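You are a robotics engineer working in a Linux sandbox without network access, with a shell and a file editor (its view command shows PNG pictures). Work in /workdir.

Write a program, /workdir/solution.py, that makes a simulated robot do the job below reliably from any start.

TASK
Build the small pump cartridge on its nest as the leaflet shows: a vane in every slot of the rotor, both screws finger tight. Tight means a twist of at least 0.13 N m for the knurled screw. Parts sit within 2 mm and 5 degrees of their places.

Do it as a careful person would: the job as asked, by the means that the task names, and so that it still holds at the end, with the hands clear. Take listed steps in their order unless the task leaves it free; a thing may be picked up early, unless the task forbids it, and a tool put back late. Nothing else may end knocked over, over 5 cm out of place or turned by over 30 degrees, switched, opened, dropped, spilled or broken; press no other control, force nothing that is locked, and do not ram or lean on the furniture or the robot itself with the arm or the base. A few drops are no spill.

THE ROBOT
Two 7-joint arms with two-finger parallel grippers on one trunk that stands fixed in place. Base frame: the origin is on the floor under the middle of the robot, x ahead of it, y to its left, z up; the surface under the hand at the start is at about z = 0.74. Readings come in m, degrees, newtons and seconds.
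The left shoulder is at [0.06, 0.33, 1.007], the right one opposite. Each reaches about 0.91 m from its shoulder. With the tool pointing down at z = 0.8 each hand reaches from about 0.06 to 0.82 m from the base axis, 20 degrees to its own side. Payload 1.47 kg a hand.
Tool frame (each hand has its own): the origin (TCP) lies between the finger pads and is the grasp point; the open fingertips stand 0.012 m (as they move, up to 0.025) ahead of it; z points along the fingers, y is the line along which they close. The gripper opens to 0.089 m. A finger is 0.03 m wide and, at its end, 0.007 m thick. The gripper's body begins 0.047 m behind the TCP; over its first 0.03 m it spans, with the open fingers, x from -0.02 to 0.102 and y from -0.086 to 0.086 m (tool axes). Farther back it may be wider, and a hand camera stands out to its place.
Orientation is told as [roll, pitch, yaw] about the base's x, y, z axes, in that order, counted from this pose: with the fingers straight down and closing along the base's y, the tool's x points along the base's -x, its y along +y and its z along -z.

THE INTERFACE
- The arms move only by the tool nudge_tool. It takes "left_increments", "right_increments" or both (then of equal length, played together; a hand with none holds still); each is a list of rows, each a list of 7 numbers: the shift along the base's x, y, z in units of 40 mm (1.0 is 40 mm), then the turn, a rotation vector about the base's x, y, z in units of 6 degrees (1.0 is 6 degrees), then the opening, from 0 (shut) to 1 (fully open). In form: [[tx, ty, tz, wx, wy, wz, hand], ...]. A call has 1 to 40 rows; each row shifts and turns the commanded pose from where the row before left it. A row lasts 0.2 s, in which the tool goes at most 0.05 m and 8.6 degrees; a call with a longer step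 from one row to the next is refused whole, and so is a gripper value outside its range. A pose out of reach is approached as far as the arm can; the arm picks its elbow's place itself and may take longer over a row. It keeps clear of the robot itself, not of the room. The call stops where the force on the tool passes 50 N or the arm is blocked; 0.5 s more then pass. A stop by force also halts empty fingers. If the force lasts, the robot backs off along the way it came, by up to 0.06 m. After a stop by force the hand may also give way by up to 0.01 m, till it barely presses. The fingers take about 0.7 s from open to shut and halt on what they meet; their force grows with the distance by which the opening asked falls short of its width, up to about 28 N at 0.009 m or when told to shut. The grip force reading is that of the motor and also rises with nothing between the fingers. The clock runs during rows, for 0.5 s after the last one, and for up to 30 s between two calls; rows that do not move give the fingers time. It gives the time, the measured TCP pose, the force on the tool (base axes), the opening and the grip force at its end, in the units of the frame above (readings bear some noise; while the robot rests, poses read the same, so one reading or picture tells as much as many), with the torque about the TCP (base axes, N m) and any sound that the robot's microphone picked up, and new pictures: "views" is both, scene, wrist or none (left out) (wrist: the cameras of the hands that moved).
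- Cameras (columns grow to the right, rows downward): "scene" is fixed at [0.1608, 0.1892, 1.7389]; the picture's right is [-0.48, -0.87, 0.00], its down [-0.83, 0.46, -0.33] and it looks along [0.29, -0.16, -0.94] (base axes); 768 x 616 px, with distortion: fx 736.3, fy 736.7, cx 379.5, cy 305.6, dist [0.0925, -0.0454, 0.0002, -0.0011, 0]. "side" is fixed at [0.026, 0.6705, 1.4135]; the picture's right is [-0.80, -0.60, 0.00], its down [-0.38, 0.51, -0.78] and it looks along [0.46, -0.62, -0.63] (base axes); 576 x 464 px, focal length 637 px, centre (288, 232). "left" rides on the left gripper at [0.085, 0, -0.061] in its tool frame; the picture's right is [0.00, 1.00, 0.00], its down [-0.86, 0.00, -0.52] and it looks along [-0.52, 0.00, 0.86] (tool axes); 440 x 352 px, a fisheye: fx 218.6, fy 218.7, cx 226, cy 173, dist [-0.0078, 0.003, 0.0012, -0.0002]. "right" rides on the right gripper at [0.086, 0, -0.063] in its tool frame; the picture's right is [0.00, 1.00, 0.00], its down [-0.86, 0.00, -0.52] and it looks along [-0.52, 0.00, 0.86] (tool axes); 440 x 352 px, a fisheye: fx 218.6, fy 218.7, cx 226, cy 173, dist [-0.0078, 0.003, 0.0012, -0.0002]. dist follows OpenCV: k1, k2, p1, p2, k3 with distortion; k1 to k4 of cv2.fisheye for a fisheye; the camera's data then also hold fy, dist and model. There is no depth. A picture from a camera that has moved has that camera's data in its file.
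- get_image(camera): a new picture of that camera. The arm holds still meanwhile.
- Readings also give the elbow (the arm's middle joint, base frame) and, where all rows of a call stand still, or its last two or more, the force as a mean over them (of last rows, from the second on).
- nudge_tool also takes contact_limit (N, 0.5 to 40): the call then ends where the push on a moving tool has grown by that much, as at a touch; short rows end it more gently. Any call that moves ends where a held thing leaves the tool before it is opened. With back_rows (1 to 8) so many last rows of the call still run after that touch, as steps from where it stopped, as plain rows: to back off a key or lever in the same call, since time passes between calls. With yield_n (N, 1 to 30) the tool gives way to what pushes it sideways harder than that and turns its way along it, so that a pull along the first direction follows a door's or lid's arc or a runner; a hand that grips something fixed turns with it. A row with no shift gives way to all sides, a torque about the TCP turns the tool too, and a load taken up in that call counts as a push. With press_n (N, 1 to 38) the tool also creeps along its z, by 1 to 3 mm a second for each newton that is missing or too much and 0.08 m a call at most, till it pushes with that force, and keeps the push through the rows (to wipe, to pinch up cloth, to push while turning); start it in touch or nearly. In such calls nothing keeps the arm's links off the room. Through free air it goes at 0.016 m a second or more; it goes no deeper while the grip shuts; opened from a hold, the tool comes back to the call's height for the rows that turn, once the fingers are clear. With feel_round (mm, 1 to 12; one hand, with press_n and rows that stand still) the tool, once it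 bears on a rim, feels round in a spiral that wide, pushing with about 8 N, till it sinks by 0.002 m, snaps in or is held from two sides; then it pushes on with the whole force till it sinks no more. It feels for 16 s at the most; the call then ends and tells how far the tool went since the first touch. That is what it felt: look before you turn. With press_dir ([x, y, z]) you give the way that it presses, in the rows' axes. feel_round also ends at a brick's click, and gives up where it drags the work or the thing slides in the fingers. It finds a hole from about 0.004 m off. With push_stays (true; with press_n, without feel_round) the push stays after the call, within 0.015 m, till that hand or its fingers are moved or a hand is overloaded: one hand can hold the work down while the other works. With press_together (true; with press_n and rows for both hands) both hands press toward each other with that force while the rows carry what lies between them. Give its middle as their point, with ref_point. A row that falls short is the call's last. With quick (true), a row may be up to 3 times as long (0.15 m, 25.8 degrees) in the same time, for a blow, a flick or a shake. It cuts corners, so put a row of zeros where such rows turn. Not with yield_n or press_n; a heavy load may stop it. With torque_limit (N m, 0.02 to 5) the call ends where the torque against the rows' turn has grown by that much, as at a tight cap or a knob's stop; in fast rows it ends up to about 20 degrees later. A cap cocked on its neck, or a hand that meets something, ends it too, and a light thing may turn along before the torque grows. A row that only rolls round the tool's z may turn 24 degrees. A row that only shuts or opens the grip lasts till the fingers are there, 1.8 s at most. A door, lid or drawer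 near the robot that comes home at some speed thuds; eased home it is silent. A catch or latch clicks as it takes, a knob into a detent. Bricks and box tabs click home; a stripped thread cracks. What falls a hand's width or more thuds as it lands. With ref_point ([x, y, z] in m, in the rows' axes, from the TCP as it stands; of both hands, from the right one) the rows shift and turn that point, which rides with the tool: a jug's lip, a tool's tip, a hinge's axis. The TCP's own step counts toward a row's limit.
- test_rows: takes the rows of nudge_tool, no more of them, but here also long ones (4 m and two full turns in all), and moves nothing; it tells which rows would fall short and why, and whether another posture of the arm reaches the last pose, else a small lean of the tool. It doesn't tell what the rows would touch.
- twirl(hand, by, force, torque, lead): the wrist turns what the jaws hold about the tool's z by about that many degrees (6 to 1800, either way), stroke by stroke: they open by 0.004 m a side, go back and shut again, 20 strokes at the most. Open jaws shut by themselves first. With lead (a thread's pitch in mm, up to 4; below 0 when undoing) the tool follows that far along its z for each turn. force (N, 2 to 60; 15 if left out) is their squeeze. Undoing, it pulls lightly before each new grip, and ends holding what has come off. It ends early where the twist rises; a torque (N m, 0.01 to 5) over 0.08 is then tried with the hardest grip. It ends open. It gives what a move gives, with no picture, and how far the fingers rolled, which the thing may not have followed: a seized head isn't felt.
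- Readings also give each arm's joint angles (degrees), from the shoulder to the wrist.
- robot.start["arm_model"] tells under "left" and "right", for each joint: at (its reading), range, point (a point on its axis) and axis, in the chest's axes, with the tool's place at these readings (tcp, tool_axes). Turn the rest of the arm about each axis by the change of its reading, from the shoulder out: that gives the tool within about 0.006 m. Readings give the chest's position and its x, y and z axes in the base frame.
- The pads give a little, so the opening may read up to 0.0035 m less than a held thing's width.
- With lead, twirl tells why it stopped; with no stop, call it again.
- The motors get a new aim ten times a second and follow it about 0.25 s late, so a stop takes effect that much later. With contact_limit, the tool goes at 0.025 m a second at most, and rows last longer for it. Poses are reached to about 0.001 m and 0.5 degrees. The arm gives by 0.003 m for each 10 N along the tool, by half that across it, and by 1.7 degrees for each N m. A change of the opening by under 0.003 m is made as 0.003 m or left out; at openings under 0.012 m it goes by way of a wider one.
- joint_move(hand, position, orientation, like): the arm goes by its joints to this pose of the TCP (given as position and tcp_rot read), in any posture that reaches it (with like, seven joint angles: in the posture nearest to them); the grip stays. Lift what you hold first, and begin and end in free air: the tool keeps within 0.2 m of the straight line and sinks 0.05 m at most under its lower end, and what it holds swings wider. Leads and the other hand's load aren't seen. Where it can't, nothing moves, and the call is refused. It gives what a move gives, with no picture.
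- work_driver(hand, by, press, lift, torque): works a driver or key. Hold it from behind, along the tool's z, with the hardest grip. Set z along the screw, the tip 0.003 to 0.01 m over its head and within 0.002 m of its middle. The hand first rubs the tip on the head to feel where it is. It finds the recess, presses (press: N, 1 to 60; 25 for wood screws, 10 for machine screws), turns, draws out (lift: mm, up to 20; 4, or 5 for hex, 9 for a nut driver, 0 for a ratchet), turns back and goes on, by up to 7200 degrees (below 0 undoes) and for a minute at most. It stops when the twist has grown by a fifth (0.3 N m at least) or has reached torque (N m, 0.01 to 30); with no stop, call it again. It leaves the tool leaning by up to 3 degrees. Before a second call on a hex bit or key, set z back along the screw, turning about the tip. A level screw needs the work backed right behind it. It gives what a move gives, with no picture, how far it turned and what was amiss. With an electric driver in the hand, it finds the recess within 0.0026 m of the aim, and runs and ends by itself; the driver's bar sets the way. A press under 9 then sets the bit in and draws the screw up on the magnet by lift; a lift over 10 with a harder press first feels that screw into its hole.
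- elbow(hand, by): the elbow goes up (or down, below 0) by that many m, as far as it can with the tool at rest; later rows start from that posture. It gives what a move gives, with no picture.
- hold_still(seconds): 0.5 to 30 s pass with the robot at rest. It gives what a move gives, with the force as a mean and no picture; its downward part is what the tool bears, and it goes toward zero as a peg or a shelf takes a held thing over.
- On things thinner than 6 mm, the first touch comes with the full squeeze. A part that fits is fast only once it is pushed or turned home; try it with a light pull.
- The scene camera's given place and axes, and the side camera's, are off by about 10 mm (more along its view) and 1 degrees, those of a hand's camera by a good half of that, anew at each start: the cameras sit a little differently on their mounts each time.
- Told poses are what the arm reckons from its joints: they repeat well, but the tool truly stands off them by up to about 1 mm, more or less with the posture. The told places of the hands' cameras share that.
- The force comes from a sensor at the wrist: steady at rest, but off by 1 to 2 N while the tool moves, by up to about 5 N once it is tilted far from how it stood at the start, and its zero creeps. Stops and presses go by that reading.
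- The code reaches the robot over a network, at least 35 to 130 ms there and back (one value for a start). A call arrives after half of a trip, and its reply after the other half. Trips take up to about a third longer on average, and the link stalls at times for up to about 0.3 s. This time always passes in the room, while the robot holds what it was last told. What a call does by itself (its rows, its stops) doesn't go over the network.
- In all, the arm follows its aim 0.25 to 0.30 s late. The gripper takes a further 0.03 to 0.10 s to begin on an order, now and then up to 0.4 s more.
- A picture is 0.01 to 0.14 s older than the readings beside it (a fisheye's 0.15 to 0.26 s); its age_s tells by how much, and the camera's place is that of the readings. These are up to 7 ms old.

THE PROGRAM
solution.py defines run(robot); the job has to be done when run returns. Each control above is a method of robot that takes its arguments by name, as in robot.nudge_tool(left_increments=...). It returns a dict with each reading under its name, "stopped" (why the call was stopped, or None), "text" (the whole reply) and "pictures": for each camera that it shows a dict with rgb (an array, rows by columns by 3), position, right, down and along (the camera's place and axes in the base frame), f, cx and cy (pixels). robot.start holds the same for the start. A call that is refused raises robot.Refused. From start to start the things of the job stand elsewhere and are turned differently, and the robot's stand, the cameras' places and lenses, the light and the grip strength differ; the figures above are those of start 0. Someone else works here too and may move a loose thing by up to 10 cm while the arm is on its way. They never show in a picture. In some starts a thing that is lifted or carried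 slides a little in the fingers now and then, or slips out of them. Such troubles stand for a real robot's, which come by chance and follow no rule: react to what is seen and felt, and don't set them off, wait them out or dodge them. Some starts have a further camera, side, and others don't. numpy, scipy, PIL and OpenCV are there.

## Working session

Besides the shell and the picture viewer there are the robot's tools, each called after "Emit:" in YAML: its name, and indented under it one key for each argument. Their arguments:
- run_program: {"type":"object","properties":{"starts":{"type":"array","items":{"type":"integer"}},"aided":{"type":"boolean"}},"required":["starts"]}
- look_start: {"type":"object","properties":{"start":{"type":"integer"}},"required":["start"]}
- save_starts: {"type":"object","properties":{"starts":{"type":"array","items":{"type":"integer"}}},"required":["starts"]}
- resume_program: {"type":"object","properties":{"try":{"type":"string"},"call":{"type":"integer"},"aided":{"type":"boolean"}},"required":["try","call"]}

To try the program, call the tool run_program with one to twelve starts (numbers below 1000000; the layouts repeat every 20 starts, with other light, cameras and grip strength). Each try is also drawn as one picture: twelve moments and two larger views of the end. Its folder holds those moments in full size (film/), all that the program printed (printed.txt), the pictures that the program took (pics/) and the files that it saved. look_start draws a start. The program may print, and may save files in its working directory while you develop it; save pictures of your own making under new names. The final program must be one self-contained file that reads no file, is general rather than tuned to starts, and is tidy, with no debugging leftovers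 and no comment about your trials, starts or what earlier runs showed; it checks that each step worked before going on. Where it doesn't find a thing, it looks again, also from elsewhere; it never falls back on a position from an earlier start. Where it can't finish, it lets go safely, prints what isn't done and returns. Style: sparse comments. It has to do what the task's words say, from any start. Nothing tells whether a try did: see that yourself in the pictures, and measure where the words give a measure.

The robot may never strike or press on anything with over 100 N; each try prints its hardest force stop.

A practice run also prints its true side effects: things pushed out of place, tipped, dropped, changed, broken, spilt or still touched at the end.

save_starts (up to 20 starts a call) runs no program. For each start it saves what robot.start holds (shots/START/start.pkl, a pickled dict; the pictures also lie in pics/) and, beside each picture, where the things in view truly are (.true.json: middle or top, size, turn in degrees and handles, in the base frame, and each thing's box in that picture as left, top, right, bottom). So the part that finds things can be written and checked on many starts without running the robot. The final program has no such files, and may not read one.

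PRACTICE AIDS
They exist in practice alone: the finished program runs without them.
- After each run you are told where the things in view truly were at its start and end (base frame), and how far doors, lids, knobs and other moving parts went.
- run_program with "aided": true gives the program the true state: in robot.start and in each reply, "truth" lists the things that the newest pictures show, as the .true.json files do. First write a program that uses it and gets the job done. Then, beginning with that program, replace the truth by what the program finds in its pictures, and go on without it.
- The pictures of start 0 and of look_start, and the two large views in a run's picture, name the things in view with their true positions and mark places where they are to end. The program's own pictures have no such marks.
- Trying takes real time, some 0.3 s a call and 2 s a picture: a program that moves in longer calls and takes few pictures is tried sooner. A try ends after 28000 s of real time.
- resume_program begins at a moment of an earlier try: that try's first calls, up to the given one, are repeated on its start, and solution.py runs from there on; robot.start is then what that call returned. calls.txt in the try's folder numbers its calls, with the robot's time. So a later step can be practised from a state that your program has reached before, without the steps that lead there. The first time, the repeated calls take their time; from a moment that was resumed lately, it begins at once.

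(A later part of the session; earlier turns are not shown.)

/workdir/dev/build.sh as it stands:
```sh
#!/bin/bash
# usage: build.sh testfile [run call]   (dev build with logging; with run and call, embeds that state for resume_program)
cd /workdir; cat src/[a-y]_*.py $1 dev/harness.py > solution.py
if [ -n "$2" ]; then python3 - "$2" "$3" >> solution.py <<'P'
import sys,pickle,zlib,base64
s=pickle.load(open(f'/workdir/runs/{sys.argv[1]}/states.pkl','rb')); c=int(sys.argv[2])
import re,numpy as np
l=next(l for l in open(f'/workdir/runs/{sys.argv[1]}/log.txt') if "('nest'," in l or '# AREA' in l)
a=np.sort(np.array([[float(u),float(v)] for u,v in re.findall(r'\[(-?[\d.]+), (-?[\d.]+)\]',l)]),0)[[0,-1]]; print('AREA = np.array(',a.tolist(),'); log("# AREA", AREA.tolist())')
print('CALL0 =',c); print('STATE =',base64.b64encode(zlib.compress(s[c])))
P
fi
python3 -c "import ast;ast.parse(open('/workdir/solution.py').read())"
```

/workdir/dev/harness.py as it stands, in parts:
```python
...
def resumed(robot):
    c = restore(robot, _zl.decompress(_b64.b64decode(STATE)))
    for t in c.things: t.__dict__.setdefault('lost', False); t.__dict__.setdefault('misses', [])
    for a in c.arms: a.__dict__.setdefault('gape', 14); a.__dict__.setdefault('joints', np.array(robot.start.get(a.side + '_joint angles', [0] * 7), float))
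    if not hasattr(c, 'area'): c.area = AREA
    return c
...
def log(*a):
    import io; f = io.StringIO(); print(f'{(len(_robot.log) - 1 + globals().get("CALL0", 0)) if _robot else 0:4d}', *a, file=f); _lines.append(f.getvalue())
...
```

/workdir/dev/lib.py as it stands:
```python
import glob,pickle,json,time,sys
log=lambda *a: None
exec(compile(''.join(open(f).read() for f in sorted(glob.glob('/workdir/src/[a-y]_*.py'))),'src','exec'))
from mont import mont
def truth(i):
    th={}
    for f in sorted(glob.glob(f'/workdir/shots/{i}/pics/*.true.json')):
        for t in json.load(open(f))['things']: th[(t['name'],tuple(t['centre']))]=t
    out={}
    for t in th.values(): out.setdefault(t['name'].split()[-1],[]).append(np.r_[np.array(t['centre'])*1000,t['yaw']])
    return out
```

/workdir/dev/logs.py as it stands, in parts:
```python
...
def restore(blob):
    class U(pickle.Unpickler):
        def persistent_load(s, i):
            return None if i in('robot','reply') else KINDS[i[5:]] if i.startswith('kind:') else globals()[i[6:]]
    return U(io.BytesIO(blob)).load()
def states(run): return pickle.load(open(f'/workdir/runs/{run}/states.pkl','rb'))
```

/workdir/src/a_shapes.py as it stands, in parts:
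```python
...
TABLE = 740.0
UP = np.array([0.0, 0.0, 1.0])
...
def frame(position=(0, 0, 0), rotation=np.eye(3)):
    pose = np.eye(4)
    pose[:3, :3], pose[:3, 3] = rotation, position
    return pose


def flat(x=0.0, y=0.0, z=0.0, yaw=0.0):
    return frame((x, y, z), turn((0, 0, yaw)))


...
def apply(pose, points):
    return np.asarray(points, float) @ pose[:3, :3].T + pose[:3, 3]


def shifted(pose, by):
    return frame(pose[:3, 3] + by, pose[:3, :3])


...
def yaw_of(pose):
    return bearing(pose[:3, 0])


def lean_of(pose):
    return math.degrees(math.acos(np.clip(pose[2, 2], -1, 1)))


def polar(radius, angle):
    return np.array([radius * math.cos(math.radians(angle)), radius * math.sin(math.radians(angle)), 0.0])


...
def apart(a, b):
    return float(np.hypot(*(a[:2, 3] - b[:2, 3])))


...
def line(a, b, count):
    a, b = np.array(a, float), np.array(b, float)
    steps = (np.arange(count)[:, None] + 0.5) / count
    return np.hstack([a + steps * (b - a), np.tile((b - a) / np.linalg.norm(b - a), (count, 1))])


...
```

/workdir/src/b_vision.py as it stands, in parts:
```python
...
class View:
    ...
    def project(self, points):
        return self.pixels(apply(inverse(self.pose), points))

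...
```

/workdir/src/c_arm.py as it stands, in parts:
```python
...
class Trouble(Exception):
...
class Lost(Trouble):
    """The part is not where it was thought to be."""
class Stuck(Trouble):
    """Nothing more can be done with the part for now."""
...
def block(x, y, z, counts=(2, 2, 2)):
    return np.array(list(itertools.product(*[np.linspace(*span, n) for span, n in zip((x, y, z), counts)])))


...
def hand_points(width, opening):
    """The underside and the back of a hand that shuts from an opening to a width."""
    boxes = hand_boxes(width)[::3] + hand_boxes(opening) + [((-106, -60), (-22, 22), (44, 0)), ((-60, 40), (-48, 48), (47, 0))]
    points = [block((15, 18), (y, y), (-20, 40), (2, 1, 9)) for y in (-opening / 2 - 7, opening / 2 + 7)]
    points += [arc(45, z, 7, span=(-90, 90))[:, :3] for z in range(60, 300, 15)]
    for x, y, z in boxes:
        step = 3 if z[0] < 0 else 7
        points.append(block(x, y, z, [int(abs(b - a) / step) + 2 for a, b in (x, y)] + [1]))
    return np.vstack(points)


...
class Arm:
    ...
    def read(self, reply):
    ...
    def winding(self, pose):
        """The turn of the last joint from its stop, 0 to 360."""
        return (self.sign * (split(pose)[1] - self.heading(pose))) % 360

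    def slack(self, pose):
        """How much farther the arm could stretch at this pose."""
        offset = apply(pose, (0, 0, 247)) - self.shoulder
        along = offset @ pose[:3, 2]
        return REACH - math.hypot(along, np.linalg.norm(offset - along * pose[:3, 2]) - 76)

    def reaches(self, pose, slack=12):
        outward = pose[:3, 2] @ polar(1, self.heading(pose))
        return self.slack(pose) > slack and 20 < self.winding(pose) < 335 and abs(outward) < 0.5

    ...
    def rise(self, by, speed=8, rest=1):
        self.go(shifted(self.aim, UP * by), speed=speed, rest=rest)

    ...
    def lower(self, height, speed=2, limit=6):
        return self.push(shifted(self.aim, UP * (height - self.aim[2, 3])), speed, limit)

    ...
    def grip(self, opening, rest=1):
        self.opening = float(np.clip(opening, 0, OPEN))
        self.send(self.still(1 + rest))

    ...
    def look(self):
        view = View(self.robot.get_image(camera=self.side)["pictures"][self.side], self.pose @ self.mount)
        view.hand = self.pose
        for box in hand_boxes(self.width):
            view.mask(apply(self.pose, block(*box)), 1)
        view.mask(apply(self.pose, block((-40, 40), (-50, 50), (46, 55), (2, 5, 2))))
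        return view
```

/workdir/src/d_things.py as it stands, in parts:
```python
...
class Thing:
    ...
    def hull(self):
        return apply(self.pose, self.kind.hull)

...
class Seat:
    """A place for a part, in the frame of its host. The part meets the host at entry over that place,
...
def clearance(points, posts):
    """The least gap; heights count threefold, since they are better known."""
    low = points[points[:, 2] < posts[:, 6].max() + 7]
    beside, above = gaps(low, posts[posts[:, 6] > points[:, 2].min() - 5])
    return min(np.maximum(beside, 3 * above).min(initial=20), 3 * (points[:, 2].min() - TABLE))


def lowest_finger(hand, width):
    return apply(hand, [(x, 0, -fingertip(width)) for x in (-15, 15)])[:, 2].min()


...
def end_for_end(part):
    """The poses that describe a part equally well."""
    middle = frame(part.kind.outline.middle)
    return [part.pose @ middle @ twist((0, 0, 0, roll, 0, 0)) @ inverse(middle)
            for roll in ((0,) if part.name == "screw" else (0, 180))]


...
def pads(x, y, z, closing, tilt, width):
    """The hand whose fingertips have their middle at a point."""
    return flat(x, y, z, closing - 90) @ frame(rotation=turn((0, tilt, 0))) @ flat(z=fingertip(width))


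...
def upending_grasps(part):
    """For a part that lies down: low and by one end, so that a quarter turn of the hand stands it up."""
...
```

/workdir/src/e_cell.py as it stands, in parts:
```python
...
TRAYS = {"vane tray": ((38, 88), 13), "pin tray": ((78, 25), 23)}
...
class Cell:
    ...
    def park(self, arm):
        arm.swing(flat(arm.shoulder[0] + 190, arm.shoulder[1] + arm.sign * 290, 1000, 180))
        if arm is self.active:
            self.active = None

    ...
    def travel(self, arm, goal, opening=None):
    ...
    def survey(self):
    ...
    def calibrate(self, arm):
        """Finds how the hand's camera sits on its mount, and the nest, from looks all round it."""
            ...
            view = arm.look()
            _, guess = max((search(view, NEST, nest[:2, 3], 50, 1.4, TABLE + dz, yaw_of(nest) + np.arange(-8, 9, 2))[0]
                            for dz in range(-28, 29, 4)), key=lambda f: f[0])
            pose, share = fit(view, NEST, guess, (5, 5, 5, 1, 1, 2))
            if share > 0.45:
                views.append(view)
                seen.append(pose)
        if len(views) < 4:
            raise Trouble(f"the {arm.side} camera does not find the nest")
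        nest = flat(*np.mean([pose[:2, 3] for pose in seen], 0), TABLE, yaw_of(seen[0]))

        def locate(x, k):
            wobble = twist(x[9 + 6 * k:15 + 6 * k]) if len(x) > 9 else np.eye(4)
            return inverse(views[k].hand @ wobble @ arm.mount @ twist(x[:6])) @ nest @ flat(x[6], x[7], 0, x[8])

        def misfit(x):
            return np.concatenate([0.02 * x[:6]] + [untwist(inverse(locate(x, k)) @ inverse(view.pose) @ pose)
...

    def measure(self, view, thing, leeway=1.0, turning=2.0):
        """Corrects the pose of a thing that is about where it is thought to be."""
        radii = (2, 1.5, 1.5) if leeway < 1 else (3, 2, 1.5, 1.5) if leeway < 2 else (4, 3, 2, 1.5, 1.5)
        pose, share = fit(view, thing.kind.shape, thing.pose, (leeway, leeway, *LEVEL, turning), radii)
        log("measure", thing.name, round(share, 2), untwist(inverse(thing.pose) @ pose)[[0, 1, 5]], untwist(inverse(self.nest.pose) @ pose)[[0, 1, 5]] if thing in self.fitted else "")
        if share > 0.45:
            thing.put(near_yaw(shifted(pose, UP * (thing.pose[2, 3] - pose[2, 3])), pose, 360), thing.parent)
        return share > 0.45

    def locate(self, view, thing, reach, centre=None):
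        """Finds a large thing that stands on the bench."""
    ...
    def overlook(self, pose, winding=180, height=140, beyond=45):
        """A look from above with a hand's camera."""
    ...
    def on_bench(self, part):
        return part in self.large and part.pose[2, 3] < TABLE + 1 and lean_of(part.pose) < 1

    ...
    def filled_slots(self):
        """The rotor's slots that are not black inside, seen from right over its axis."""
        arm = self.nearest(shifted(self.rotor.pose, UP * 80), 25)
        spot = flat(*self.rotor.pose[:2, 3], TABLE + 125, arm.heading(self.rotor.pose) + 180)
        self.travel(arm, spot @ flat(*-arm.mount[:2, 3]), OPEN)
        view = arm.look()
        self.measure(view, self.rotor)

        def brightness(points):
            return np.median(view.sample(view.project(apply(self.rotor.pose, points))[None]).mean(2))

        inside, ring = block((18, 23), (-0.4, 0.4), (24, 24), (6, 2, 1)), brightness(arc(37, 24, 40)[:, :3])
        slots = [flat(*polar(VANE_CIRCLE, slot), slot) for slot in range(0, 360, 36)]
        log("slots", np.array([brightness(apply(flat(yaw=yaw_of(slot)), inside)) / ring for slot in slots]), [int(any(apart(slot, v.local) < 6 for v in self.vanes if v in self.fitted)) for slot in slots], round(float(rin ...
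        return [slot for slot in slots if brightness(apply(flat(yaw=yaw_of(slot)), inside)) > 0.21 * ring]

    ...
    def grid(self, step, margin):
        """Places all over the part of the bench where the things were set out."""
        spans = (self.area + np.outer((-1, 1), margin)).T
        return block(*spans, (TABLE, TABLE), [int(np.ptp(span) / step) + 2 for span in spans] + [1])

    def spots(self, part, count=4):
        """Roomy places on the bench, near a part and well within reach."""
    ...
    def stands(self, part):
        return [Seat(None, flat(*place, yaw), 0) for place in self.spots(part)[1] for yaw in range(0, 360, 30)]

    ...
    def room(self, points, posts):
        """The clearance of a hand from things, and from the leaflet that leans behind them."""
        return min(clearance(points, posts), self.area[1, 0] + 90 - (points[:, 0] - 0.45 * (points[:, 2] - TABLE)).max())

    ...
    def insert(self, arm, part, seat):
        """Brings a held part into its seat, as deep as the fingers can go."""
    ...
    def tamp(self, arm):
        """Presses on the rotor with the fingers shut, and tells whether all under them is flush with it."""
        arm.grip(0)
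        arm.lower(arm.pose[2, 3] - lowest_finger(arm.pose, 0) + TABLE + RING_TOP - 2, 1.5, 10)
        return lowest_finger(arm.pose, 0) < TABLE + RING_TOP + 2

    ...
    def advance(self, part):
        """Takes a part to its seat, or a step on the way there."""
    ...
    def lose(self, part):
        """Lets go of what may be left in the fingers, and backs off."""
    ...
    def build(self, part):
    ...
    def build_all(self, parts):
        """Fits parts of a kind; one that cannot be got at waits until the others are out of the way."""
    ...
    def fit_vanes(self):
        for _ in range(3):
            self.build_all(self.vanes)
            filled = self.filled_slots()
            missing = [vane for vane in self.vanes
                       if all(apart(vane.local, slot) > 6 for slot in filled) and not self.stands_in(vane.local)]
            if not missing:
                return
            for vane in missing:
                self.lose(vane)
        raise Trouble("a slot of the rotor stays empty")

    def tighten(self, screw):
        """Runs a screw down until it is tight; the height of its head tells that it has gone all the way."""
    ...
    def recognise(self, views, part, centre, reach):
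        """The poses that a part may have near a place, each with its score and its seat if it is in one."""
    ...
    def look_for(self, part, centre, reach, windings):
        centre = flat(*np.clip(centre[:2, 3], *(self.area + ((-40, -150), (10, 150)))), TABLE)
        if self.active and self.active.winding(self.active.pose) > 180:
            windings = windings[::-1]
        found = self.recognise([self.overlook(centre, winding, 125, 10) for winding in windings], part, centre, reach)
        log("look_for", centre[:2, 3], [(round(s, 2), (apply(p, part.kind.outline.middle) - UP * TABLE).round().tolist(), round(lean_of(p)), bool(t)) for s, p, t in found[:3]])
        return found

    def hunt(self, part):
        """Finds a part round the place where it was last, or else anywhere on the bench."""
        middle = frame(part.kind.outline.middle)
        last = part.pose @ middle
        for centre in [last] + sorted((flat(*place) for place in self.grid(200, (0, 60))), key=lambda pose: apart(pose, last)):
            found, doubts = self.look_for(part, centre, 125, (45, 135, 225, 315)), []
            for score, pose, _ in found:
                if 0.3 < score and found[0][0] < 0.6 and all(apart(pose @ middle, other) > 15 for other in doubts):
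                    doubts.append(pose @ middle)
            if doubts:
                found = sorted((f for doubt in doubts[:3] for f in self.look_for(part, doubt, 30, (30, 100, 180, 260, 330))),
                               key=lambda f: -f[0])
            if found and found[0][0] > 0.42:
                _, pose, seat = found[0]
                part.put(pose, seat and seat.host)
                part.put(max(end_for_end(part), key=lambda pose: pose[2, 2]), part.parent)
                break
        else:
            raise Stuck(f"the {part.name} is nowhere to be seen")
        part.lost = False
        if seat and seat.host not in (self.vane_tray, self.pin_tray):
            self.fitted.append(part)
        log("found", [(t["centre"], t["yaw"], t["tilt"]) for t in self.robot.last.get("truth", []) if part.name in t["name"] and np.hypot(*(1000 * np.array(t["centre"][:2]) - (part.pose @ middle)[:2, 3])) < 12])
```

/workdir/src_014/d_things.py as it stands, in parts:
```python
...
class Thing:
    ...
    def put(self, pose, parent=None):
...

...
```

```bash
cd /workdir; python3 - <<'P'
s=open('src/e_cell.py').read()
s=s.replace('''            missing = [vane for vane in self.vanes
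                       if all(apart(vane.local, slot) > 6 for slot in filled) and not self.stands_in(vane.local)]
''','''            missing = [vane for vane in self.vanes if all(apart(vane.local, slot) > 6 for slot in filled)]
''')
s=s.replace("block((18, 23), (-0.4, 0.4)","block((20, 25), (-0.4, 0.4)")
a=s.index('    def hunt(self, part):')
s=s[:a]+'''    def slot_taken(self):
        """A slot into which a vane has fallen by itself, if there is one."""
        for slot in self.filled_slots():
            if all(apart(slot, vane.local) > 6 for vane in self.vanes if vane in self.fitted):
                arm, way = self.active, yaw_of(self.rotor.pose @ slot)
                hand = min((pads(*self.rotor.pose[:3, 3] + polar(12, way) + UP * 40, way + side, 0, 0) for side in (90, -90)),
                           key=lambda hand: abs(arm.winding(hand) - 180))
                self.travel(arm, hand, 0.001)
                flush = self.tamp(arm)
                log("slot taken", flush, lowest_finger(arm.pose, 0) - TABLE)
                arm.rise(30, 10)
                if flush:
                    return Seat(self.rotor, slot, 0)

    def sighting(self, part, centre):
        """The pose of a part near a place and its seat if it is in one; what is doubtful gets a closer look."""
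        middle = frame(part.kind.outline.middle)
        found, doubts = self.look_for(part, centre, 125, (45, 135, 225, 315)), []
        if not found or found[0][0] < 0.6:
            if part.name == "vane" and apart(centre, self.rotor.pose) < 100 and (seat := self.slot_taken()):
                return seat.pose, seat
            for score, pose, _ in found:
                if score > 0.3 and all(apart(pose @ middle, other) > 15 for other in doubts):
                    doubts.append(pose @ middle)
            found = [f for doubt in doubts[:3] for f in self.look_for(part, doubt, 30, (30, 100, 180, 260, 330))]
        score, pose, seat = max(found, key=lambda f: f[0], default=(0, None, None))
        return (pose, seat) if score > 0.42 else None

    def hunt(self, part):
        """Finds a part round the place where it was last, or else anywhere on the bench."""
        last = part.pose @ frame(part.kind.outline.middle)
        for centre in [last] + sorted((flat(*place) for place in self.grid(200, (0, 60))), key=lambda pose: apart(pose, last)):
            if found := self.sighting(part, centre):
                break
        else:
            raise Stuck(f"the {part.name} is nowhere to be seen")
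        pose, seat = found
        part.put(pose, seat and seat.host)
        part.put(max(end_for_end(part), key=lambda pose: pose[2, 2]), part.parent)
        part.lost = False
        if seat and seat.host.name not in TRAYS:
            self.fitted.append(part)
        log("found", [(t["centre"], t["yaw"], t["tilt"]) for t in self.robot.last.get("truth", []) if part.name in t["name"] and np.hypot(*(1000 * np.array(t["centre"][:2]) - apply(part.pose, part.kind.outline.middle)[:2])) < 12])
'''
s=s.replace('''        found = self.recognise([self.overlook(centre, winding, 125, 10) for winding in windings], part, centre, reach)
''','''        views = [self.overlook(centre, winding, 125, 10) for winding in windings]
        for thing in self.large[1:]:
            if self.on_bench(thing) and not thing.lost and apart(thing.pose, centre) < reach + thing.kind.shape.radius:
                self.locate(min(views, key=lambda view: np.linalg.norm(view.project(thing.pose[:3, 3]) - (view.centre - (0, 70)))),
                            thing, 30)
        found = self.recognise(views, part, centre, reach)
''')
open('src/e_cell.py','w').write(s)
open('src/f_run.py','w').write('''

# ---------------------------------------------------------------- the job

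def let_go(cell):
    """Sets down what is still held, and takes the hands away."""
    arm = cell.active
    if arm and arm.load:
        part = arm.load
        arm.load = None
        places = cell.spots(part)[1]
        if places:
            cell.travel(arm, shifted(arm.aim, places[0] + UP * 40 - part.pose[:3, 3]))
        arm.lower(arm.aim[2, 3] + TABLE - 3 - part.hull[:, 2].min(), 3, 4)
        arm.grip(arm.gape, 4)
    if arm:
        cell.park(arm)


def run(robot):
    cell = Cell(robot)
    steps = [("find the parts", cell.set_up),
             ("fit the port plate", lambda: cell.build(cell.plate)),
             ("fit the dowels", lambda: cell.build_all(cell.dowels)),
             ("fit the ring", lambda: cell.build(cell.ring)),
             ("fit the rotor", lambda: cell.build(cell.rotor)),
             ("fit the vanes", cell.fit_vanes),
             ("fit the cover", lambda: cell.build(cell.cover)),
             ("put in the screws", lambda: cell.build_all(cell.screws)),
             ("tighten the screws", lambda: [cell.tighten(screw) for screw in cell.screws + cell.screws[:1]])]
    try:
        while steps:
            steps[0][1]()
            steps.pop(0)
        print("The cartridge is built and both screws are tight.")
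    except (Trouble, robot.Refused) as trouble:
        log("TROUBLE stopped", trouble)
        print(f"Stopped: {trouble}. Not done: {', '.join(name for name, _ in steps)}.")
    try:
        let_go(cell)
    except (Trouble, robot.Refused) as trouble:
        print(f"The hands may not be clear: {trouble}.")
''')
s=open('src/e_cell.py').read()
s=s.replace('''    def measure(self, view, thing, leeway''','''    def set_up(self):
        for last in (False, True):
            for arm in self.arms:
                self.park(arm)
            try:
                self.survey()
                for arm in self.arms[::-1]:
                    self.calibrate(arm)
                return
            except Lost:
                if last:
                    raise

    def measure(self, view, thing, leeway''')
s=s.replace('raise Trouble(f"the {arm.side} camera does not find the nest")','raise Lost(f"the {arm.side} camera does not find the nest")')
open('src/e_cell.py','w').write(s)
P
cat > dev/r1.py <<'P'

def run(robot):
    c = resumed(robot)
    part = c.active.load or next(p for p in c.things if p.pose[2, 3] > TABLE + 60 and p not in c.fitted and p.name == 'vane')
    c.lose(part)
    c.build(part)
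    c.filled_slots()
    c.park(c.active)
P
for r in 015_start3 015_start16 015_start18 015_start20 015_start24 011_start7 013_start1 013_start2 013_start4 013_start6; do echo $r; grep -A3 "# find_dropped" runs/$r/log.txt | cut -c1-260 | grep -v "^--" | head -12; done
```

```text
015_start3
 179 # find_dropped  vane t 341.5
 180 dropped at [ 409.6 -135.8  799.6] [{'name': 'small vane', 'centre': [0.39, -0.036, 0.757], 'size': [0.011, 0.004, 0.024], 'yaw': 11.0, 'tilt': 0, 'foot_top_z': [0.745, 0.769]}, {'name': 'small vane', 'centre': [0.396, -0.069, 0.757], 'size': [0.011, 0.004
 180 # drop vane 8 [ 409.32 -135.92]
 188 # seen
 305 # find_dropped  vane t 574.8
 306 dropped at [440.  -24.  877.7] [{'name': 'small vane', 'centre': [0.55, 0.121, 0.792], 'size': [0.011, 0.004, 0.024], 'yaw': 90.0, 'tilt': 0, 'foot_top_z': [0.78, 0.804]}, {'name': 'small vane', 'centre': [0.55, 0.078, 0.792], 'size': [0.011, 0.004, 0.024
 306 # drop vane 16 [430.55 -25.82]
 314 # seen
015_start16
 175 # find_dropped  vane t 339.2
 176 dropped at [543.  -30.6 877.9] [{'name': 'small vane', 'centre': [0.484, -0.055, 0.757], 'size': [0.011, 0.004, 0.024], 'yaw': -4.0, 'tilt': 0, 'foot_top_z': [0.745, 0.769]}, {'name': 'small vane', 'centre': [0.482, -0.089, 0.757], 'size': [0.011, 0.004, 
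 176 # drop vane 8 [543.07 -30.57]
 184 # seen
 315 # find_dropped  vane t 598.1
 316 dropped at [524.1 -25.2 877.9] [{'name': 'small vane', 'centre': [0.563, 0.067, 0.792], 'size': [0.011, 0.004, 0.024], 'yaw': 54.0, 'tilt': 0, 'foot_top_z': [0.78, 0.804]}, {'name': 'small vane', 'centre': [0.538, 0.033, 0.792], 'size': [0.011, 0.004, 0.0
 316 # drop vane 16 [514.58 -27.15]
 324 # seen
015_start18
 164 # find_dropped  vane t 325.4
 165 dropped at [ 466.2 -198.9  800. ] [{'name': 'small vane', 'centre': [0.431, -0.159, 0.757], 'size': [0.011, 0.004, 0.024], 'yaw': -9.0, 'tilt': 0, 'foot_top_z': [0.745, 0.769]}, {'name': 'small vane', 'centre': [0.426, -0.193, 0.757], 'size': [0.011, 0.00
 165 # drop vane 8 [ 466.13 -198.83]
 173 # seen
015_start20
 167 # find_dropped  vane t 321.3
 168 dropped at [432.3 -74.  800.1] [{'name': 'small vane', 'centre': [0.412, -0.025, 0.757], 'size': [0.011, 0.004, 0.024], 'yaw': -28.0, 'tilt': 0, 'foot_top_z': [0.745, 0.769]}, {'name': 'small vane', 'centre': [0.396, -0.055, 0.757], 'size': [0.011, 0.004,
 168 # drop vane 8 [432.12 -73.83]
 176 # seen
 196 # find_dropped  vane t 378.5
 197 dropped at [ 399.5 -134.7  800. ] [{'name': 'small vane', 'centre': [0.412, -0.025, 0.757], 'size': [0.011, 0.004, 0.024], 'yaw': -28.0, 'tilt': 0, 'foot_top_z': [0.745, 0.769]}, {'name': 'small vane', 'centre': [0.396, -0.055, 0.757], 'size': [0.011, 0.0
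 197 # drop vane 10 [ 399.28 -134.51]
 205 # seen
 268 # find_dropped  vane t 511.4
 269 dropped at [432.2 -28.7 878.4] [{'name': 'small vane', 'centre': [0.5, 0.073, 0.792], 'size': [0.011, 0.004, 0.024], 'yaw': -90.0, 'tilt': 0, 'foot_top_z': [0.78, 0.804]}, {'name': 'small vane', 'centre': [0.513, 0.067, 0.792], 'size': [0.011, 0.004, 0.02
 269 # drop vane 14 [431.9  -28.83]
 271 swing left [  37.   12.    6.  108.   -2.   60. -135.] 1.0
015_start24
 202 # find_dropped  vane t 384.8
 203 dropped at [588.6  18.2 877.6] [{'name': 'small vane', 'centre': [0.576, -0.108, 0.757], 'size': [0.011, 0.004, 0.024], 'yaw': -27.0, 'tilt': 0, 'foot_top_z': [0.745, 0.769]}, {'name': 'small vane', 'centre': [0.561, -0.138, 0.757], 'size': [0.011, 0.004,
 203 # drop vane 8 [588.39  18.24]
 211 # seen
 217 # find_dropped  vane t 418.5
 218 dropped at [ 580.3 -186.2  799.5] [{'name': 'small vane', 'centre': [0.576, -0.108, 0.757], 'size': [0.011, 0.004, 0.024], 'yaw': -27.0, 'tilt': 0, 'foot_top_z': [0.745, 0.769]}, {'name': 'small vane', 'centre': [0.561, -0.138, 0.757], 'size': [0.011, 0.0
 218 # drop vane 9 [ 580.28 -186.26]
 226 # seen
 335 # find_dropped  vane t 646.4
 336 dropped at [576.7   6.1 876.5] [{'name': 'small vane', 'centre': [0.6, 0.029, 0.792], 'size': [0.011, 0.004, 0.024], 'yaw': -91.0, 'tilt': 0, 'foot_top_z': [0.78, 0.804]}, {'name': 'small vane', 'centre': [0.585, 0.03, 0.792], 'size': [0.011, 0.004, 0.024
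 336 # drop vane 16 [568.61   4.45]
 344 # seen
011_start7
 149 # find_dropped  vane t 287.0
 150 dropped at [559.7 -23.8 877.8] [{'name': 'small vane', 'centre': [0.447, -0.151, 0.757], 'size': [0.011, 0.004, 0.024], 'yaw': -15.0, 'tilt': 0, 'foot_top_z': [0.745, 0.769]}, {'name': 'small vane', 'centre': [0.438, -0.184, 0.757], 'size': [0.011, 0.004,
 152 Traceback (most recent call last):
  File "solution.py", line 1060, in build
013_start1
 207 # find_dropped  vane t 427.3
 208 dropped at [ 431.  -201.   857.1] [{'name': 'small vane', 'centre': [0.391, -0.153, 0.757], 'size': [0.011, 0.004, 0.024], 'yaw': -12.0, 'tilt': 0, 'foot_top_z': [0.745, 0.769]}, {'name': 'small vane', 'centre': [0.384, -0.187, 0.757], 'size': [0.011, 0.0
 215 fell [([0.433, -0.176, 0.755], 65.0, 90)]
 217 TROUBLE gave up a vane fell
013_start2
 226 # find_dropped  vane t 429.2
 227 dropped at [561.3  -6.1 857. ] [{'name': 'small vane', 'centre': [0.486, -0.043, 0.757], 'size': [0.011, 0.004, 0.024], 'yaw': -15.0, 'tilt': 0, 'foot_top_z': [0.745, 0.769]}, {'name': 'small vane', 'centre': [0.477, -0.076, 0.757], 'size': [0.011, 0.004,
 234 fell [([0.553, -0.009, 0.742], 139.0, 90)]
 236 TROUBLE gave up a vane fell
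 294 # find_dropped  vane t 564.3
 295 dropped at [541.4  14.3 877.7] [{'name': 'small vane', 'centre': [0.613, 0.118, 0.792], 'size': [0.011, 0.004, 0.024], 'yaw': 56.0, 'tilt': 0, 'foot_top_z': [0.78, 0.804]}, {'name': 'small vane', 'centre': [0.513, -0.023, 0.752], 'size': [0.011, 0.004, 0.
 302 fell [([0.553, -0.009, 0.742], 139.0, 90)]
 304 TROUBLE gave up a vane fell
013_start4
 195 # find_dropped  vane t 437.6
 196 dropped at [ 580.5 -187.8  799.1] [{'name': 'small vane', 'centre': [0.576, -0.109, 0.757], 'size': [0.011, 0.004, 0.024], 'yaw': -27.0, 'tilt': 0, 'foot_top_z': [0.745, 0.769]}, {'name': 'small vane', 'centre': [0.56, -0.139, 0.757], 'size': [0.011, 0.00
 203 fell []
 205 TROUBLE gave up a vane fell
 230 # find_dropped  vane t 513.0
 231 dropped at [596.   42.4 866.4] [{'name': 'small vane', 'centre': [0.576, -0.109, 0.757], 'size': [0.011, 0.004, 0.024], 'yaw': -27.0, 'tilt': 0, 'foot_top_z': [0.745, 0.769]}, {'name': 'small vane', 'centre': [0.56, -0.139, 0.757], 'size': [0.011, 0.004, 
 237 TROUBLE gave up the right hand did not get where it was sent
 237 Traceback (most recent call last):
013_start6
 197 # find_dropped  vane t 389.8
 198 dropped at [ 435.1 -141.9  877.5] [{'name': 'small vane', 'centre': [0.434, -0.074, 0.757], 'size': [0.011, 0.004, 0.024], 'yaw': 1.0, 'tilt': 0, 'foot_top_z': [0.745, 0.769]}, {'name': 'small vane', 'centre': [0.435, -0.108, 0.757], 'size': [0.011, 0.004
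 205 fell [([0.441, -0.139, 0.755], -86.0, 90)]
 207 TROUBLE gave up a vane fell
```

```bash
cd /workdir; bash dev/build.sh dev/r1.py 015_start3 305; tail -c 300 runs/015_start3/calls.txt; sed -n 303,309p runs/015_start3/calls.txt | cut -c1-150
```

```text
l
359 683.8 s nudge_tool
360 686.0 s nudge_tool
361 690.8 s nudge_tool
362 690.9 s get_image
363 692.5 s nudge_tool
364 693.5 s nudge_tool
365 695.9 s nudge_tool
366 699.7 s nudge_tool
367 701.2 s nudge_tool
368 703.0 s nudge_tool
369 705.4 s nudge_tool
370 706.6 s nudge_tool
371 709.7 s joint_move
303 571.2 s nudge_tool
304 573.2 s nudge_tool
305 574.8 s nudge_tool
306 577.4 s nudge_tool
307 583.2 s nudge_tool
308 583.3 s get_image
309 587.3 s nudge_tool
```

Emit:
resume_program:
  try: "015_start3"
  call: 305
  aided: true

```text
start 3: the program ran to its end; ended at 1128 s after 306 calls; force stops 0; side effects: none; picture: runs/016_start3/film.png
truly, at the start (base frame, m): outlet plate middle [0.453, 0.114, 0.75], turned -148.0 degrees; small cam ring middle [0.672, 0.435, 0.752], turned -93.0 degrees; slotted rotor middle [0.67, -0.104, 0.752], turned 150.0 degrees; small vane middle [0.39, -0.036, 0.757], turned 11.0 degrees; small vane middle [0.397, -0.069, 0.757], turned 11.0 degrees; small vane middle [0.403, -0.103, 0.757], turned 11.0 degrees; small vane middle [0.409, -0.136, 0.757], turned 11.0 degrees; small vane middle [0.416, -0.169, 0.757], turned 11.0 degrees; small vane middle [0.429, -0.028, 0.757], turned 11.0 degrees; small vane middle [0.436, -0.062, 0.757], turned 11.0 degrees; small vane middle [0.442, -0.095, 0.757], turned 11.0 degrees; small vane middle [0.449, -0.129, 0.757], turned 11.0 degrees; small vane middle [0.455, -0.162, 0.757], turned 11.0 degrees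; inlet cover middle [0.645, 0.153, 0.753], turned 31.0 degrees; short dowel middle [0.544, -0.096, 0.771], turned -79.0 degrees; short dowel middle [0.551, -0.136, 0.771], turned -79.0 degrees
truly, at the end (base frame, m): outlet plate middle [0.55, 0.1, 0.77], turned -91.0 degrees; small cam ring middle [0.551, 0.099, 0.792], turned -91.0 degrees; slotted rotor middle [0.551, 0.1, 0.792], turned 162.0 degrees; small vane middle [0.55, 0.121, 0.792], turned 90.0 degrees; small vane middle [0.55, 0.078, 0.792], turned 90.0 degrees; small vane middle [0.563, 0.082, 0.792], turned -54.0 degrees; small vane middle [0.409, -0.136, 0.757], turned 10.0 degrees; small vane middle [0.538, 0.117, 0.792], turned -54.0 degrees; small vane middle [0.445, 0.316, 0.742], turned -2.0 degrees; small vane middle [0.53, 0.107, 0.792], turned -20.0 degrees; small vane middle [0.572, 0.093, 0.792], turned -18.0 degrees; small vane middle [0.538, 0.083, 0.792], turned 53.0 degrees; small vane middle [0.564, 0.118, 0.792], turned 54.0 degrees; inlet cover middle [0.645, 0.153, 0.753], turned 31.0 degrees; short dowel middle [0.515, 0.101, 0.797], turned -59.0 degrees; short dowel middle [0.586, 0.099, 0.797], turned -91.0 degrees
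Traceback (most recent call last):
  File "solution.py", line 1704, in run
    try: _run(r)
         ~~~~^^^
  File "solution.py", line 1640, in run
    c.build(part)
    ~~~~~~~^^^^^^
  File "solution.py", line 1440, in build
    raise Stuck(f"the {part.name} could not be fitted")
<run_path>.Stuck: the vane could not be fitted

 real 452 cpu 42
```

```bash
cd /workdir; cut -c1-250 runs/016_start3/log.txt | head -70
```

```text
   0 # AREA [[418.0, -132.0], [666.0, 460.0]]
 306 # hunt vane t 577.4
 314 locate vane tray [0.78] [1.0] [ 0.4  -0.18 -0.04]
 314 locate pin tray [0.55] [0.1] [-28.71   7.34  15.28]
 314 look_for [430.44 -25.88] [(0.85, [463.0, -3.0, 2.0], 90, False), (0.74, [463.0, -3.0, 2.0], 86, False), (0.74, [463.0, -3.0, 2.0], 92, False)]
 314 found [([0.464, -0.003, 0.742], -47.0, 90)]
 314 # advance vane t None
 314 plan vane ('left', 26.3, 'w', 11, 'lean', 0, 0, 'room', 4.8, 6.0, 'wind', 82, 89, None, [443.0, 327.0])
 316 swing right [-56. -25.  -1. 136.  -0.  70. -56.] 0.5
 317 swing left [ 37.  12.   2. 108.  -0.  60. -97.] 1.3
 319 spot 0.53 0.4 [0.5  0.27 0.  ]
 322 grip 11.3 [0.1 0.3 0.1] [-0.87  0.23  0.1  -0.3  -0.1  -0.21]
 332 over [-0.06 -3.2  -0.85 -0.1 ] [0.2 0.  0. ]
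 334 down 0 [ 0.93 -3.1   0.39 -0.2 ] [-0.1  0.   0.2]
 335    push [-0.22 -0.36  2.1 ] [0.1 0.  0.1] [-0.01  0.   -0.01]
 335 seated [ 0.29 -0.1   0.37 -0.1 ] [0.  0.  0.3]
 337 truth []
 337 # hunt vane t 635.5
 345 look_for [443.   314.71] [(0.81, [444.0, 314.0, 2.0], 90, False), (0.75, [444.0, 314.0, 2.0], 90, False), (0.75, [444.0, 314.0, 2.0], 88, False)]
 345 found [([0.444, 0.314, 0.742], -2.0, 90)]
 345 # advance vane t None
 345 plan vane ('left', 23.8, 'w', 11, 'lean', 0, 0, 'room', 4.8, 6.0, 'wind', 271, 270, None, [443.0, 303.0])
 347 spot 0.63 -0.3 [-0.08 -0.18  0.  ]
 350 grip 10.8 [ 0.1 -0.3  0.6] [-0.19 -0.04  0.2  -0.1  -0.   -0.08]
 354 over [-0.01 -2.   -0.17  0.1 ] [ 0.  -0.1  0.1]
 356 down 0 [-0.11 -3.1  -0.17  0.1 ] [ 0.1 -0.2  0.4]
 357    push [ 0.49 -0.17  1.9 ] [ 0.  -0.1  0.1] [ 0.03  0.01 -0.01]
 357 seated [ 0.49  0.1  -0.15  0.1 ] [ 0.1 -0.3  0.5]
 359 truth []
 359 # hunt vane t 673.9
 367 look_for [443.   314.71] [(0.83, [443.0, 315.0, 2.0], 90, False), (0.75, [443.0, 315.0, 2.0], 91, False), (0.75, [443.0, 315.0, 2.0], 87, False)]
 367 found [([0.443, 0.315, 0.742], -2.0, 90)]
 367 # advance vane t None
 367 plan vane ('left', 23.8, 'w', 11, 'lean', 0, 0, 'room', 4.8, 6.0, 'wind', 271, 270, None, [443.0, 303.0])
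 369 spot 0.63 -0.3 [-0.15 -0.65  0.  ]
 372 grip 10.8 [-0.1 -0.2  0.8] [-0.71  0.6  -0.2   0.1  -0.2  -0.04]
 382 over [ 0.53 -1.8   0.42 -0.1 ] [-0.2  0.1  0.3]
 384 down 0 [ 0.41 -3.    0.82 -0.1 ] [-0.1 -0.1  0.3]
 385    push [0.77 0.21 2.2 ] [-0.1  0.1  0.3] [-0.01 -0.06 -0.01]
 385 seated [ 0.84 -0.2   0.24 -0.1 ] [-0.2  0.   0.6]
 387 truth []
 387 # hunt vane t 722.5
 395 look_for [443.   314.71] [(0.82, [443.0, 316.0, 2.0], 90, False), (0.75, [443.0, 316.0, 2.0], 90, False), (0.73, [443.0, 316.0, 2.0], 85, False)]
 395 found [([0.443, 0.316, 0.742], -2.0, 90)]
 395 # advance vane t None
 395 plan vane ('left', 23.8, 'w', 11, 'lean', 0, 0, 'room', 4.8, 6.0, 'wind', 270, 270, None, [443.0, 327.0])
 397 spot 0.61 0.7 [ 0.09 -0.56  0.  ]
 400 grip 10.8 [ 0.1 -0.2  1.1] [-0.4  -0.27  0.    0.   -0.1   0.19]
 404 over [-0.18  1.62 -0.1   0.1 ] [-0.1 -0.1  0.3]
 406 down 0 [-0.29  2.72 -0.2   0.1 ] [0.  0.  0.4]
 407    push [-0.01  0.07  2.  ] [-0.3 -0.1  0.4] [-0.01 -0.04 -0.02]
 407 seated [ 0.02  0.02 -0.11  0.1 ] [-0.3 -0.1  0.8]
 409 truth []
 409 # hunt vane t 765.2
 417 look_for [443.   314.71] [(0.82, [445.0, 315.0, 2.0], 90, False), (0.76, [445.0, 315.0, 2.0], 91, False), (0.76, [445.0, 315.0, 2.0], 88, False)]
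 417 found [([0.445, 0.315, 0.742], -2.0, 90)]
 417 # advance vane t None
 417 plan vane ('left', 23.8, 'w', 11, 'lean', 0, 0, 'room', 4.8, 6.0, 'wind', 270, 270, None, [443.0, 303.0])
 419 spot 0.62 0.4 [ 0.07 -0.24  0.  ]
 422 grip 10.8 [ 0.1 -0.1  0.9] [-1.12  0.58 -0.7  -0.   -0.1   0.  ]
 432 over [-0.42 -2.5   0.19 -0.1 ] [ 0.  -0.1  0.2]
 434 down 0 [ 0.56 -0.1   0.63 -0.1 ] [-0.2 -0.3  0.2]
 434 seated [ 0.56 -0.1   0.63 -0.1 ] [-0.2 -0.3  0.2]
 436 truth []
 436 # hunt vane t 812.6
 444 swing left [  14.  -13.  -12.  136.   -3.   56. -133.] 0.5
 446 look_for [443.   314.71] [(0.83, [444.0, 316.0, 2.0], 90, False), (0.75, [444.0, 316.0, 2.0], 89, False), (0.74, [444.0, 316.0, 2.0], 85, False)]
 446 found [([0.444, 0.316, 0.742], -2.0, 90)]
 446 # advance vane t None
 446 plan vane ('left', 23.7, 'w', 11, 'lean', 0, 0, 'room', 4.8, 6.0, 'wind', 270, 270, None, [443.0, 327.0])
```

```bash
cd /workdir/dev; cat > /tmp/q.py <<'P'
import sys; sys.path.insert(0,'/workdir/dev')
from logs import *
S=states('016_start3'); print(sorted(S))
c=restore(S[345]); part=[v for v in c.vanes if v.parent is None][0]
print(part.pose, c.area)
posts=c.posts(part)
seats=c.stands(part); print(len(seats),[s.pose[:2,3] for s in seats[::12]])
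for g in upending_grasps(part):
    pick=g.part@g.hand; pts=hand_points(g.width,g.opening)
    print('lean',lean_of(pick),'z',pick[:3,2],'room',c.room(apply(pick,pts),posts),clearance(apply(pick,pts),posts),apply(pick,pts)[:,2].min(),[(a.slack(pick).round(),round(a.winding(pick)),a.reaches(pick),a.reaches(shifted(pick,UP*80),4)) for a in c.arms])
    for s in seats[:12]:
        place=s.pose@g.hand; a=c.arms[0]
        print('  ',round(lean_of(place)),round(a.slack(place)),round(a.winding(place)),a.reaches(place),c.room(apply(place,pts),posts), lowest_finger(place,g.width))
P
python3 /tmp/q.py
```

```text
[306, 314, 337, 345, 359, 367, 387, 395, 409, 417, 436, 446, 461, 469, 489, 497, 513, 523, 543, 551, 565, 573, 587, 595]
[[1. 0. 0. 0.]
 [0. 1. 0. 0.]
 [0. 0. 1. 0.]
 [0. 0. 0. 1.]] [[ 418. -132.]
 [ 666.  460.]]
48 [array([443.  , 486.94]), array([522.2 , 443.88]), array([482.6 , 486.94]), array([561.8 , 400.82])]
```

```bash
cd /workdir/dev; sed -i 's/if v.parent is None\]/if v.parent is None and v.pose[2,3]>100]/' /tmp/q.py; python3 /tmp/q.py
```

```text
[306, 314, 337, 345, 359, 367, 387, 395, 409, 417, 436, 446, 461, 469, 489, 497, 513, 523, 543, 551, 565, 573, 587, 595]
[[  1.    -0.     0.03 443.44]
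 [ -0.03   0.     1.   302.3 ]
 [ -0.    -1.     0.   741.85]
 [  0.     0.     0.     1.  ]] [[ 418. -132.]
 [ 666.  460.]]
48 [array([443.  , 314.71]), array([482.6 , 314.71]), array([443.  , 357.76]), array([482.6 , 357.76])]Traceback (most recent call last):
  File "/tmp/q.py", line 10, in <module>
    print('lean',lean_of(pick),'z',pick[:3,2],'room',c.room(apply(pick,pts),posts),clearance(apply(pick,pts),posts),apply(pick,pts)[:,2].min(),[(a.slack(pick).round(),round(a.winding(pick)),a.reaches(pick),a.reaches(shifted(pick,UP*80),4)) for a in c.arms])
                                                                                                                                                 ^^^^^^^^^^^^^^^^^^^
AttributeError: 'float' object has no attribute 'round'
```

```bash
cd /workdir/dev; sed -i 's/a.slack(pick).round()/round(a.slack(pick))/' /tmp/q.py; python3 /tmp/q.py
```

```text
[306, 314, 337, 345, 359, 367, 387, 395, 409, 417, 436, 446, 461, 469, 489, 497, 513, 523, 543, 551, 565, 573, 587, 595]
[[  1.    -0.     0.03 443.44]
 [ -0.03   0.     1.   302.3 ]
 [ -0.    -1.     0.   741.85]
 [  0.     0.     0.     1.  ]] [[ 418. -132.]
 [ 666.  460.]]
48 [array([443.  , 314.71]), array([482.6 , 314.71]), array([443.  , 357.76]), array([482.6 , 357.76])]
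lean 62.99998980340153 z [0.03 0.89 0.45] room 0.31709047544131863 0.31709047544131863 740.1056968251471 [(250, 87, np.True_, np.True_), (-280, 332, False, False)]
   27 312 96 True 11.64085435607251 743.8802847853575
   27 250 125 True 11.64085435607251 743.8802847853575
   27 210 154 True 11.64085435607251 743.8802847853575
   27 197 182 True 11.64085435607251 743.8802847853575
   27 214 210 True 11.64085435607251 743.8802847853575
   27 258 239 True 11.64085435607251 743.8802847853575
   27 322 269 True 11.64085435607251 743.8802847853575
   27 392 299 True 11.64085435607251 743.8802847853575
   27 445 331 True 11.64085435607251 743.8802847853575
   27 462 2 False 11.64085435607251 743.8802847853575
   27 439 34 True 11.64085435607251 743.8802847853575
   27 382 65 True 11.64085435607251 743.8802847853575
lean 63.000010196598446 z [-0.03 -0.89  0.45] room 0.31708445441051936 0.31708445441051936 740.1056948181368 [(245, 274, np.True_, np.True_), (128, 150, np.False_, np.False_)]
   27 322 269 True 11.640855690807712 743.8802852302692
   27 392 299 True 11.640855690807712 743.8802852302692
   27 445 331 True 11.640855690807712 743.8802852302692
   27 462 2 False 11.640855690807712 743.8802852302692
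   27 439 34 True 11.640855690807712 743.8802852302692
   27 382 65 True 11.640855690807712 743.8802852302692
   27 312 96 True 11.640855690807712 743.8802852302692
   27 250 125 True 11.640855690807712 743.8802852302692
   27 210 154 True 11.640855690807712 743.8802852302692
   27 197 182 True 11.640855690807712 743.8802852302692
   27 214 210 True 11.640855690807712 743.8802852302692
   27 258 239 True 11.640855690807712 743.8802852302692
```

```bash
cd /workdir; python3 - <<'P'
s=open('src/c_arm.py').read()
s=s.replace("points = [block((15, 18), (y, y), (-20, 40), (2, 1, 9)) for y in (-opening / 2 - 7, opening / 2 + 7)]","points = [line((15, y, -22), (19, y, 44), 10)[:, :3] for y in (-opening / 2 - 7, opening / 2 + 7)]")
open('src/c_arm.py','w').write(s)
P
cat > dev/r2.py <<'P'

def run(robot):
    c = resumed(robot)
    part = [p for p in c.things if p.parent is None and p.pose[2, 3] > 100 and p not in c.large][0]
    c.advance(part)
    c.build(part)
    c.filled_slots()
    c.park(c.active)
P
bash dev/build.sh dev/r2.py 016_start3 345; sed -n 1,3p runs/016_start3/calls.txt;  sed -n 343,347p runs/016_start3/calls.txt
```

```text
1 3.3 s joint_move
2 6.7 s joint_move
3 6.8 s get_image
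343 646.7 s get_image
344 650.7 s nudge_tool
345 650.8 s get_image
346 656.6 s nudge_tool
347 656.6 s get_image
```

Emit:
resume_program:
  try: "016_start3"
  call: 345
  aided: true

```text
start 3: the program ran to its end; ended at 739 s after 47 calls; force stops 0; side effects: none; picture: runs/017_start3/film.png
truly, at the start (base frame, m): outlet plate middle [0.453, 0.114, 0.75], turned -148.0 degrees; small cam ring middle [0.672, 0.435, 0.752], turned -93.0 degrees; slotted rotor middle [0.67, -0.104, 0.752], turned 150.0 degrees; small vane middle [0.39, -0.036, 0.757], turned 11.0 degrees; small vane middle [0.397, -0.069, 0.757], turned 11.0 degrees; small vane middle [0.403, -0.103, 0.757], turned 11.0 degrees; small vane middle [0.409, -0.136, 0.757], turned 11.0 degrees; small vane middle [0.416, -0.169, 0.757], turned 11.0 degrees; small vane middle [0.429, -0.028, 0.757], turned 11.0 degrees; small vane middle [0.436, -0.062, 0.757], turned 11.0 degrees; small vane middle [0.442, -0.095, 0.757], turned 11.0 degrees; small vane middle [0.449, -0.129, 0.757], turned 11.0 degrees; small vane middle [0.455, -0.162, 0.757], turned 11.0 degrees; inlet cover middle [0.645, 0.153, 0.753], turned 31.0 degrees; short dowel middle [0.544, -0.096, 0.771], turned -79.0 degrees; short dowel middle [0.551, -0.136, 0.771], turned -79.0 degrees
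truly, at the end (base frame, m): outlet plate middle [0.55, 0.1, 0.77], turned -91.0 degrees; small cam ring middle [0.551, 0.099, 0.792], turned -91.0 degrees; slotted rotor middle [0.551, 0.1, 0.792], turned 162.0 degrees; small vane middle [0.55, 0.121, 0.792], turned 90.0 degrees; small vane middle [0.55, 0.078, 0.792], turned 90.0 degrees; small vane middle [0.563, 0.082, 0.792], turned -54.0 degrees; small vane middle [0.409, -0.136, 0.757], turned 10.0 degrees; small vane middle [0.538, 0.117, 0.792], turned -54.0 degrees; small vane middle [0.528, 0.093, 0.792], turned 18.0 degrees; small vane middle [0.53, 0.107, 0.792], turned -19.0 degrees; small vane middle [0.572, 0.093, 0.792], turned -18.0 degrees; small vane middle [0.538, 0.083, 0.792], turned 53.0 degrees; small vane middle [0.564, 0.118, 0.792], turned 54.0 degrees; inlet cover middle [0.645, 0.153, 0.753], turned 31.0 degrees; short dowel middle [0.515, 0.101, 0.797], turned -59.0 degrees; short dowel middle [0.586, 0.099, 0.797], turned -91.0 degrees
 real 70 cpu 3
```

```bash
cd /workdir; cut -c1-250 runs/017_start3/log.txt | head -70
```

```text
   0 # AREA [[418.0, -132.0], [666.0, 460.0]]
 345 # advance vane t 650.8
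 345 plan vane ('left', 24.2, 'w', 11, 'lean', 63, 27, 'room', 1.8, 11.6, 'wind', 87, 89, None, [443.0, 358.0])
 347 spot 0.63 0.3 [-0.47 -0.01  0.  ]
 350 grip 10.8 [-1.7  1.2  4.1] [ 0.97  0.66  0.09 -0.03  0.1  -0.08]
 360 over [0.6  0.77 3.02 0.  ] [ 0.  -0.4  0.3]
 362 down 0 [-0.47  0.57  3.02  0.05] [-0.1 -0.3  0.1]
 363 seated [-0.21  0.59 -0.01  0.15] [-0.9 -0.2  3.9]
 365 truth [('vane', [0.443, 0.359, 0.752], 0.0, 180)]
 365 # hunt vane t 684.9
 373 look_for [443.   357.76] [(0.74, [443.0, 359.0, 12.0], 0, False), (0.64, [443.0, 358.0, 11.0], 1, False), (0.25, [355.0, 372.0, 6.0], 90, False)]
 373 found [([0.443, 0.359, 0.752], 0.0, 180)]
 373 # advance vane t None
 373 plan vane ('left', 13.3, 'w', 4, 'lean', 0, 0, 'room', 20.0, 3.5, 'wind', 176, 223, 'rotor', [531.0, 94.0])
 375 spot 0.68 -2.0 [-0.23  0.41 -0.  ]
 378 grip 3.7 [-0.1 -0.2  0.3] [ 0.25 -0.1   1.03  0.   -0.1   0.12]
 381 measure rotor 0.62 [0.11 0.41 0.37] [  0.52  -1.12 -72.18]
 381 measure ring 0.64 [ 0.53 -0.12  0.15] [-0.17 -0.85 -1.12]
 382 over [ 0.21 -0.11 26.57 -0.1 ] [-0.1 -0.1  0.3]
 384 down 0 [ 0.08  0.14 14.27 -0.1 ] [0.  0.1 0.2]
 384 root from 22.019266828397615 camera inside
 385 root at 21.923879357259043 0.7932188826510159
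 385 seated [-0.62  0.11 14.17 -0.1 ] [-0.8 -0.1  0.3]
 388 truth [('vane', [0.528, 0.093, 0.792], 18.0, 180)]
 390 measure rotor 0.99 [-0.75  0.08 -0.2 ] [  0.37  -0.39 -72.37]
 390 slots [1.07 0.8  0.95 0.89 0.93 1.22 1.36 1.3  1.05 0.82] [0, 1, 1, 1, 1, 1, 1, 1, 1, 1] 108
 392 swing left [-56. -26.  -1. 136.  -0.  69. -57.] 0.6
```

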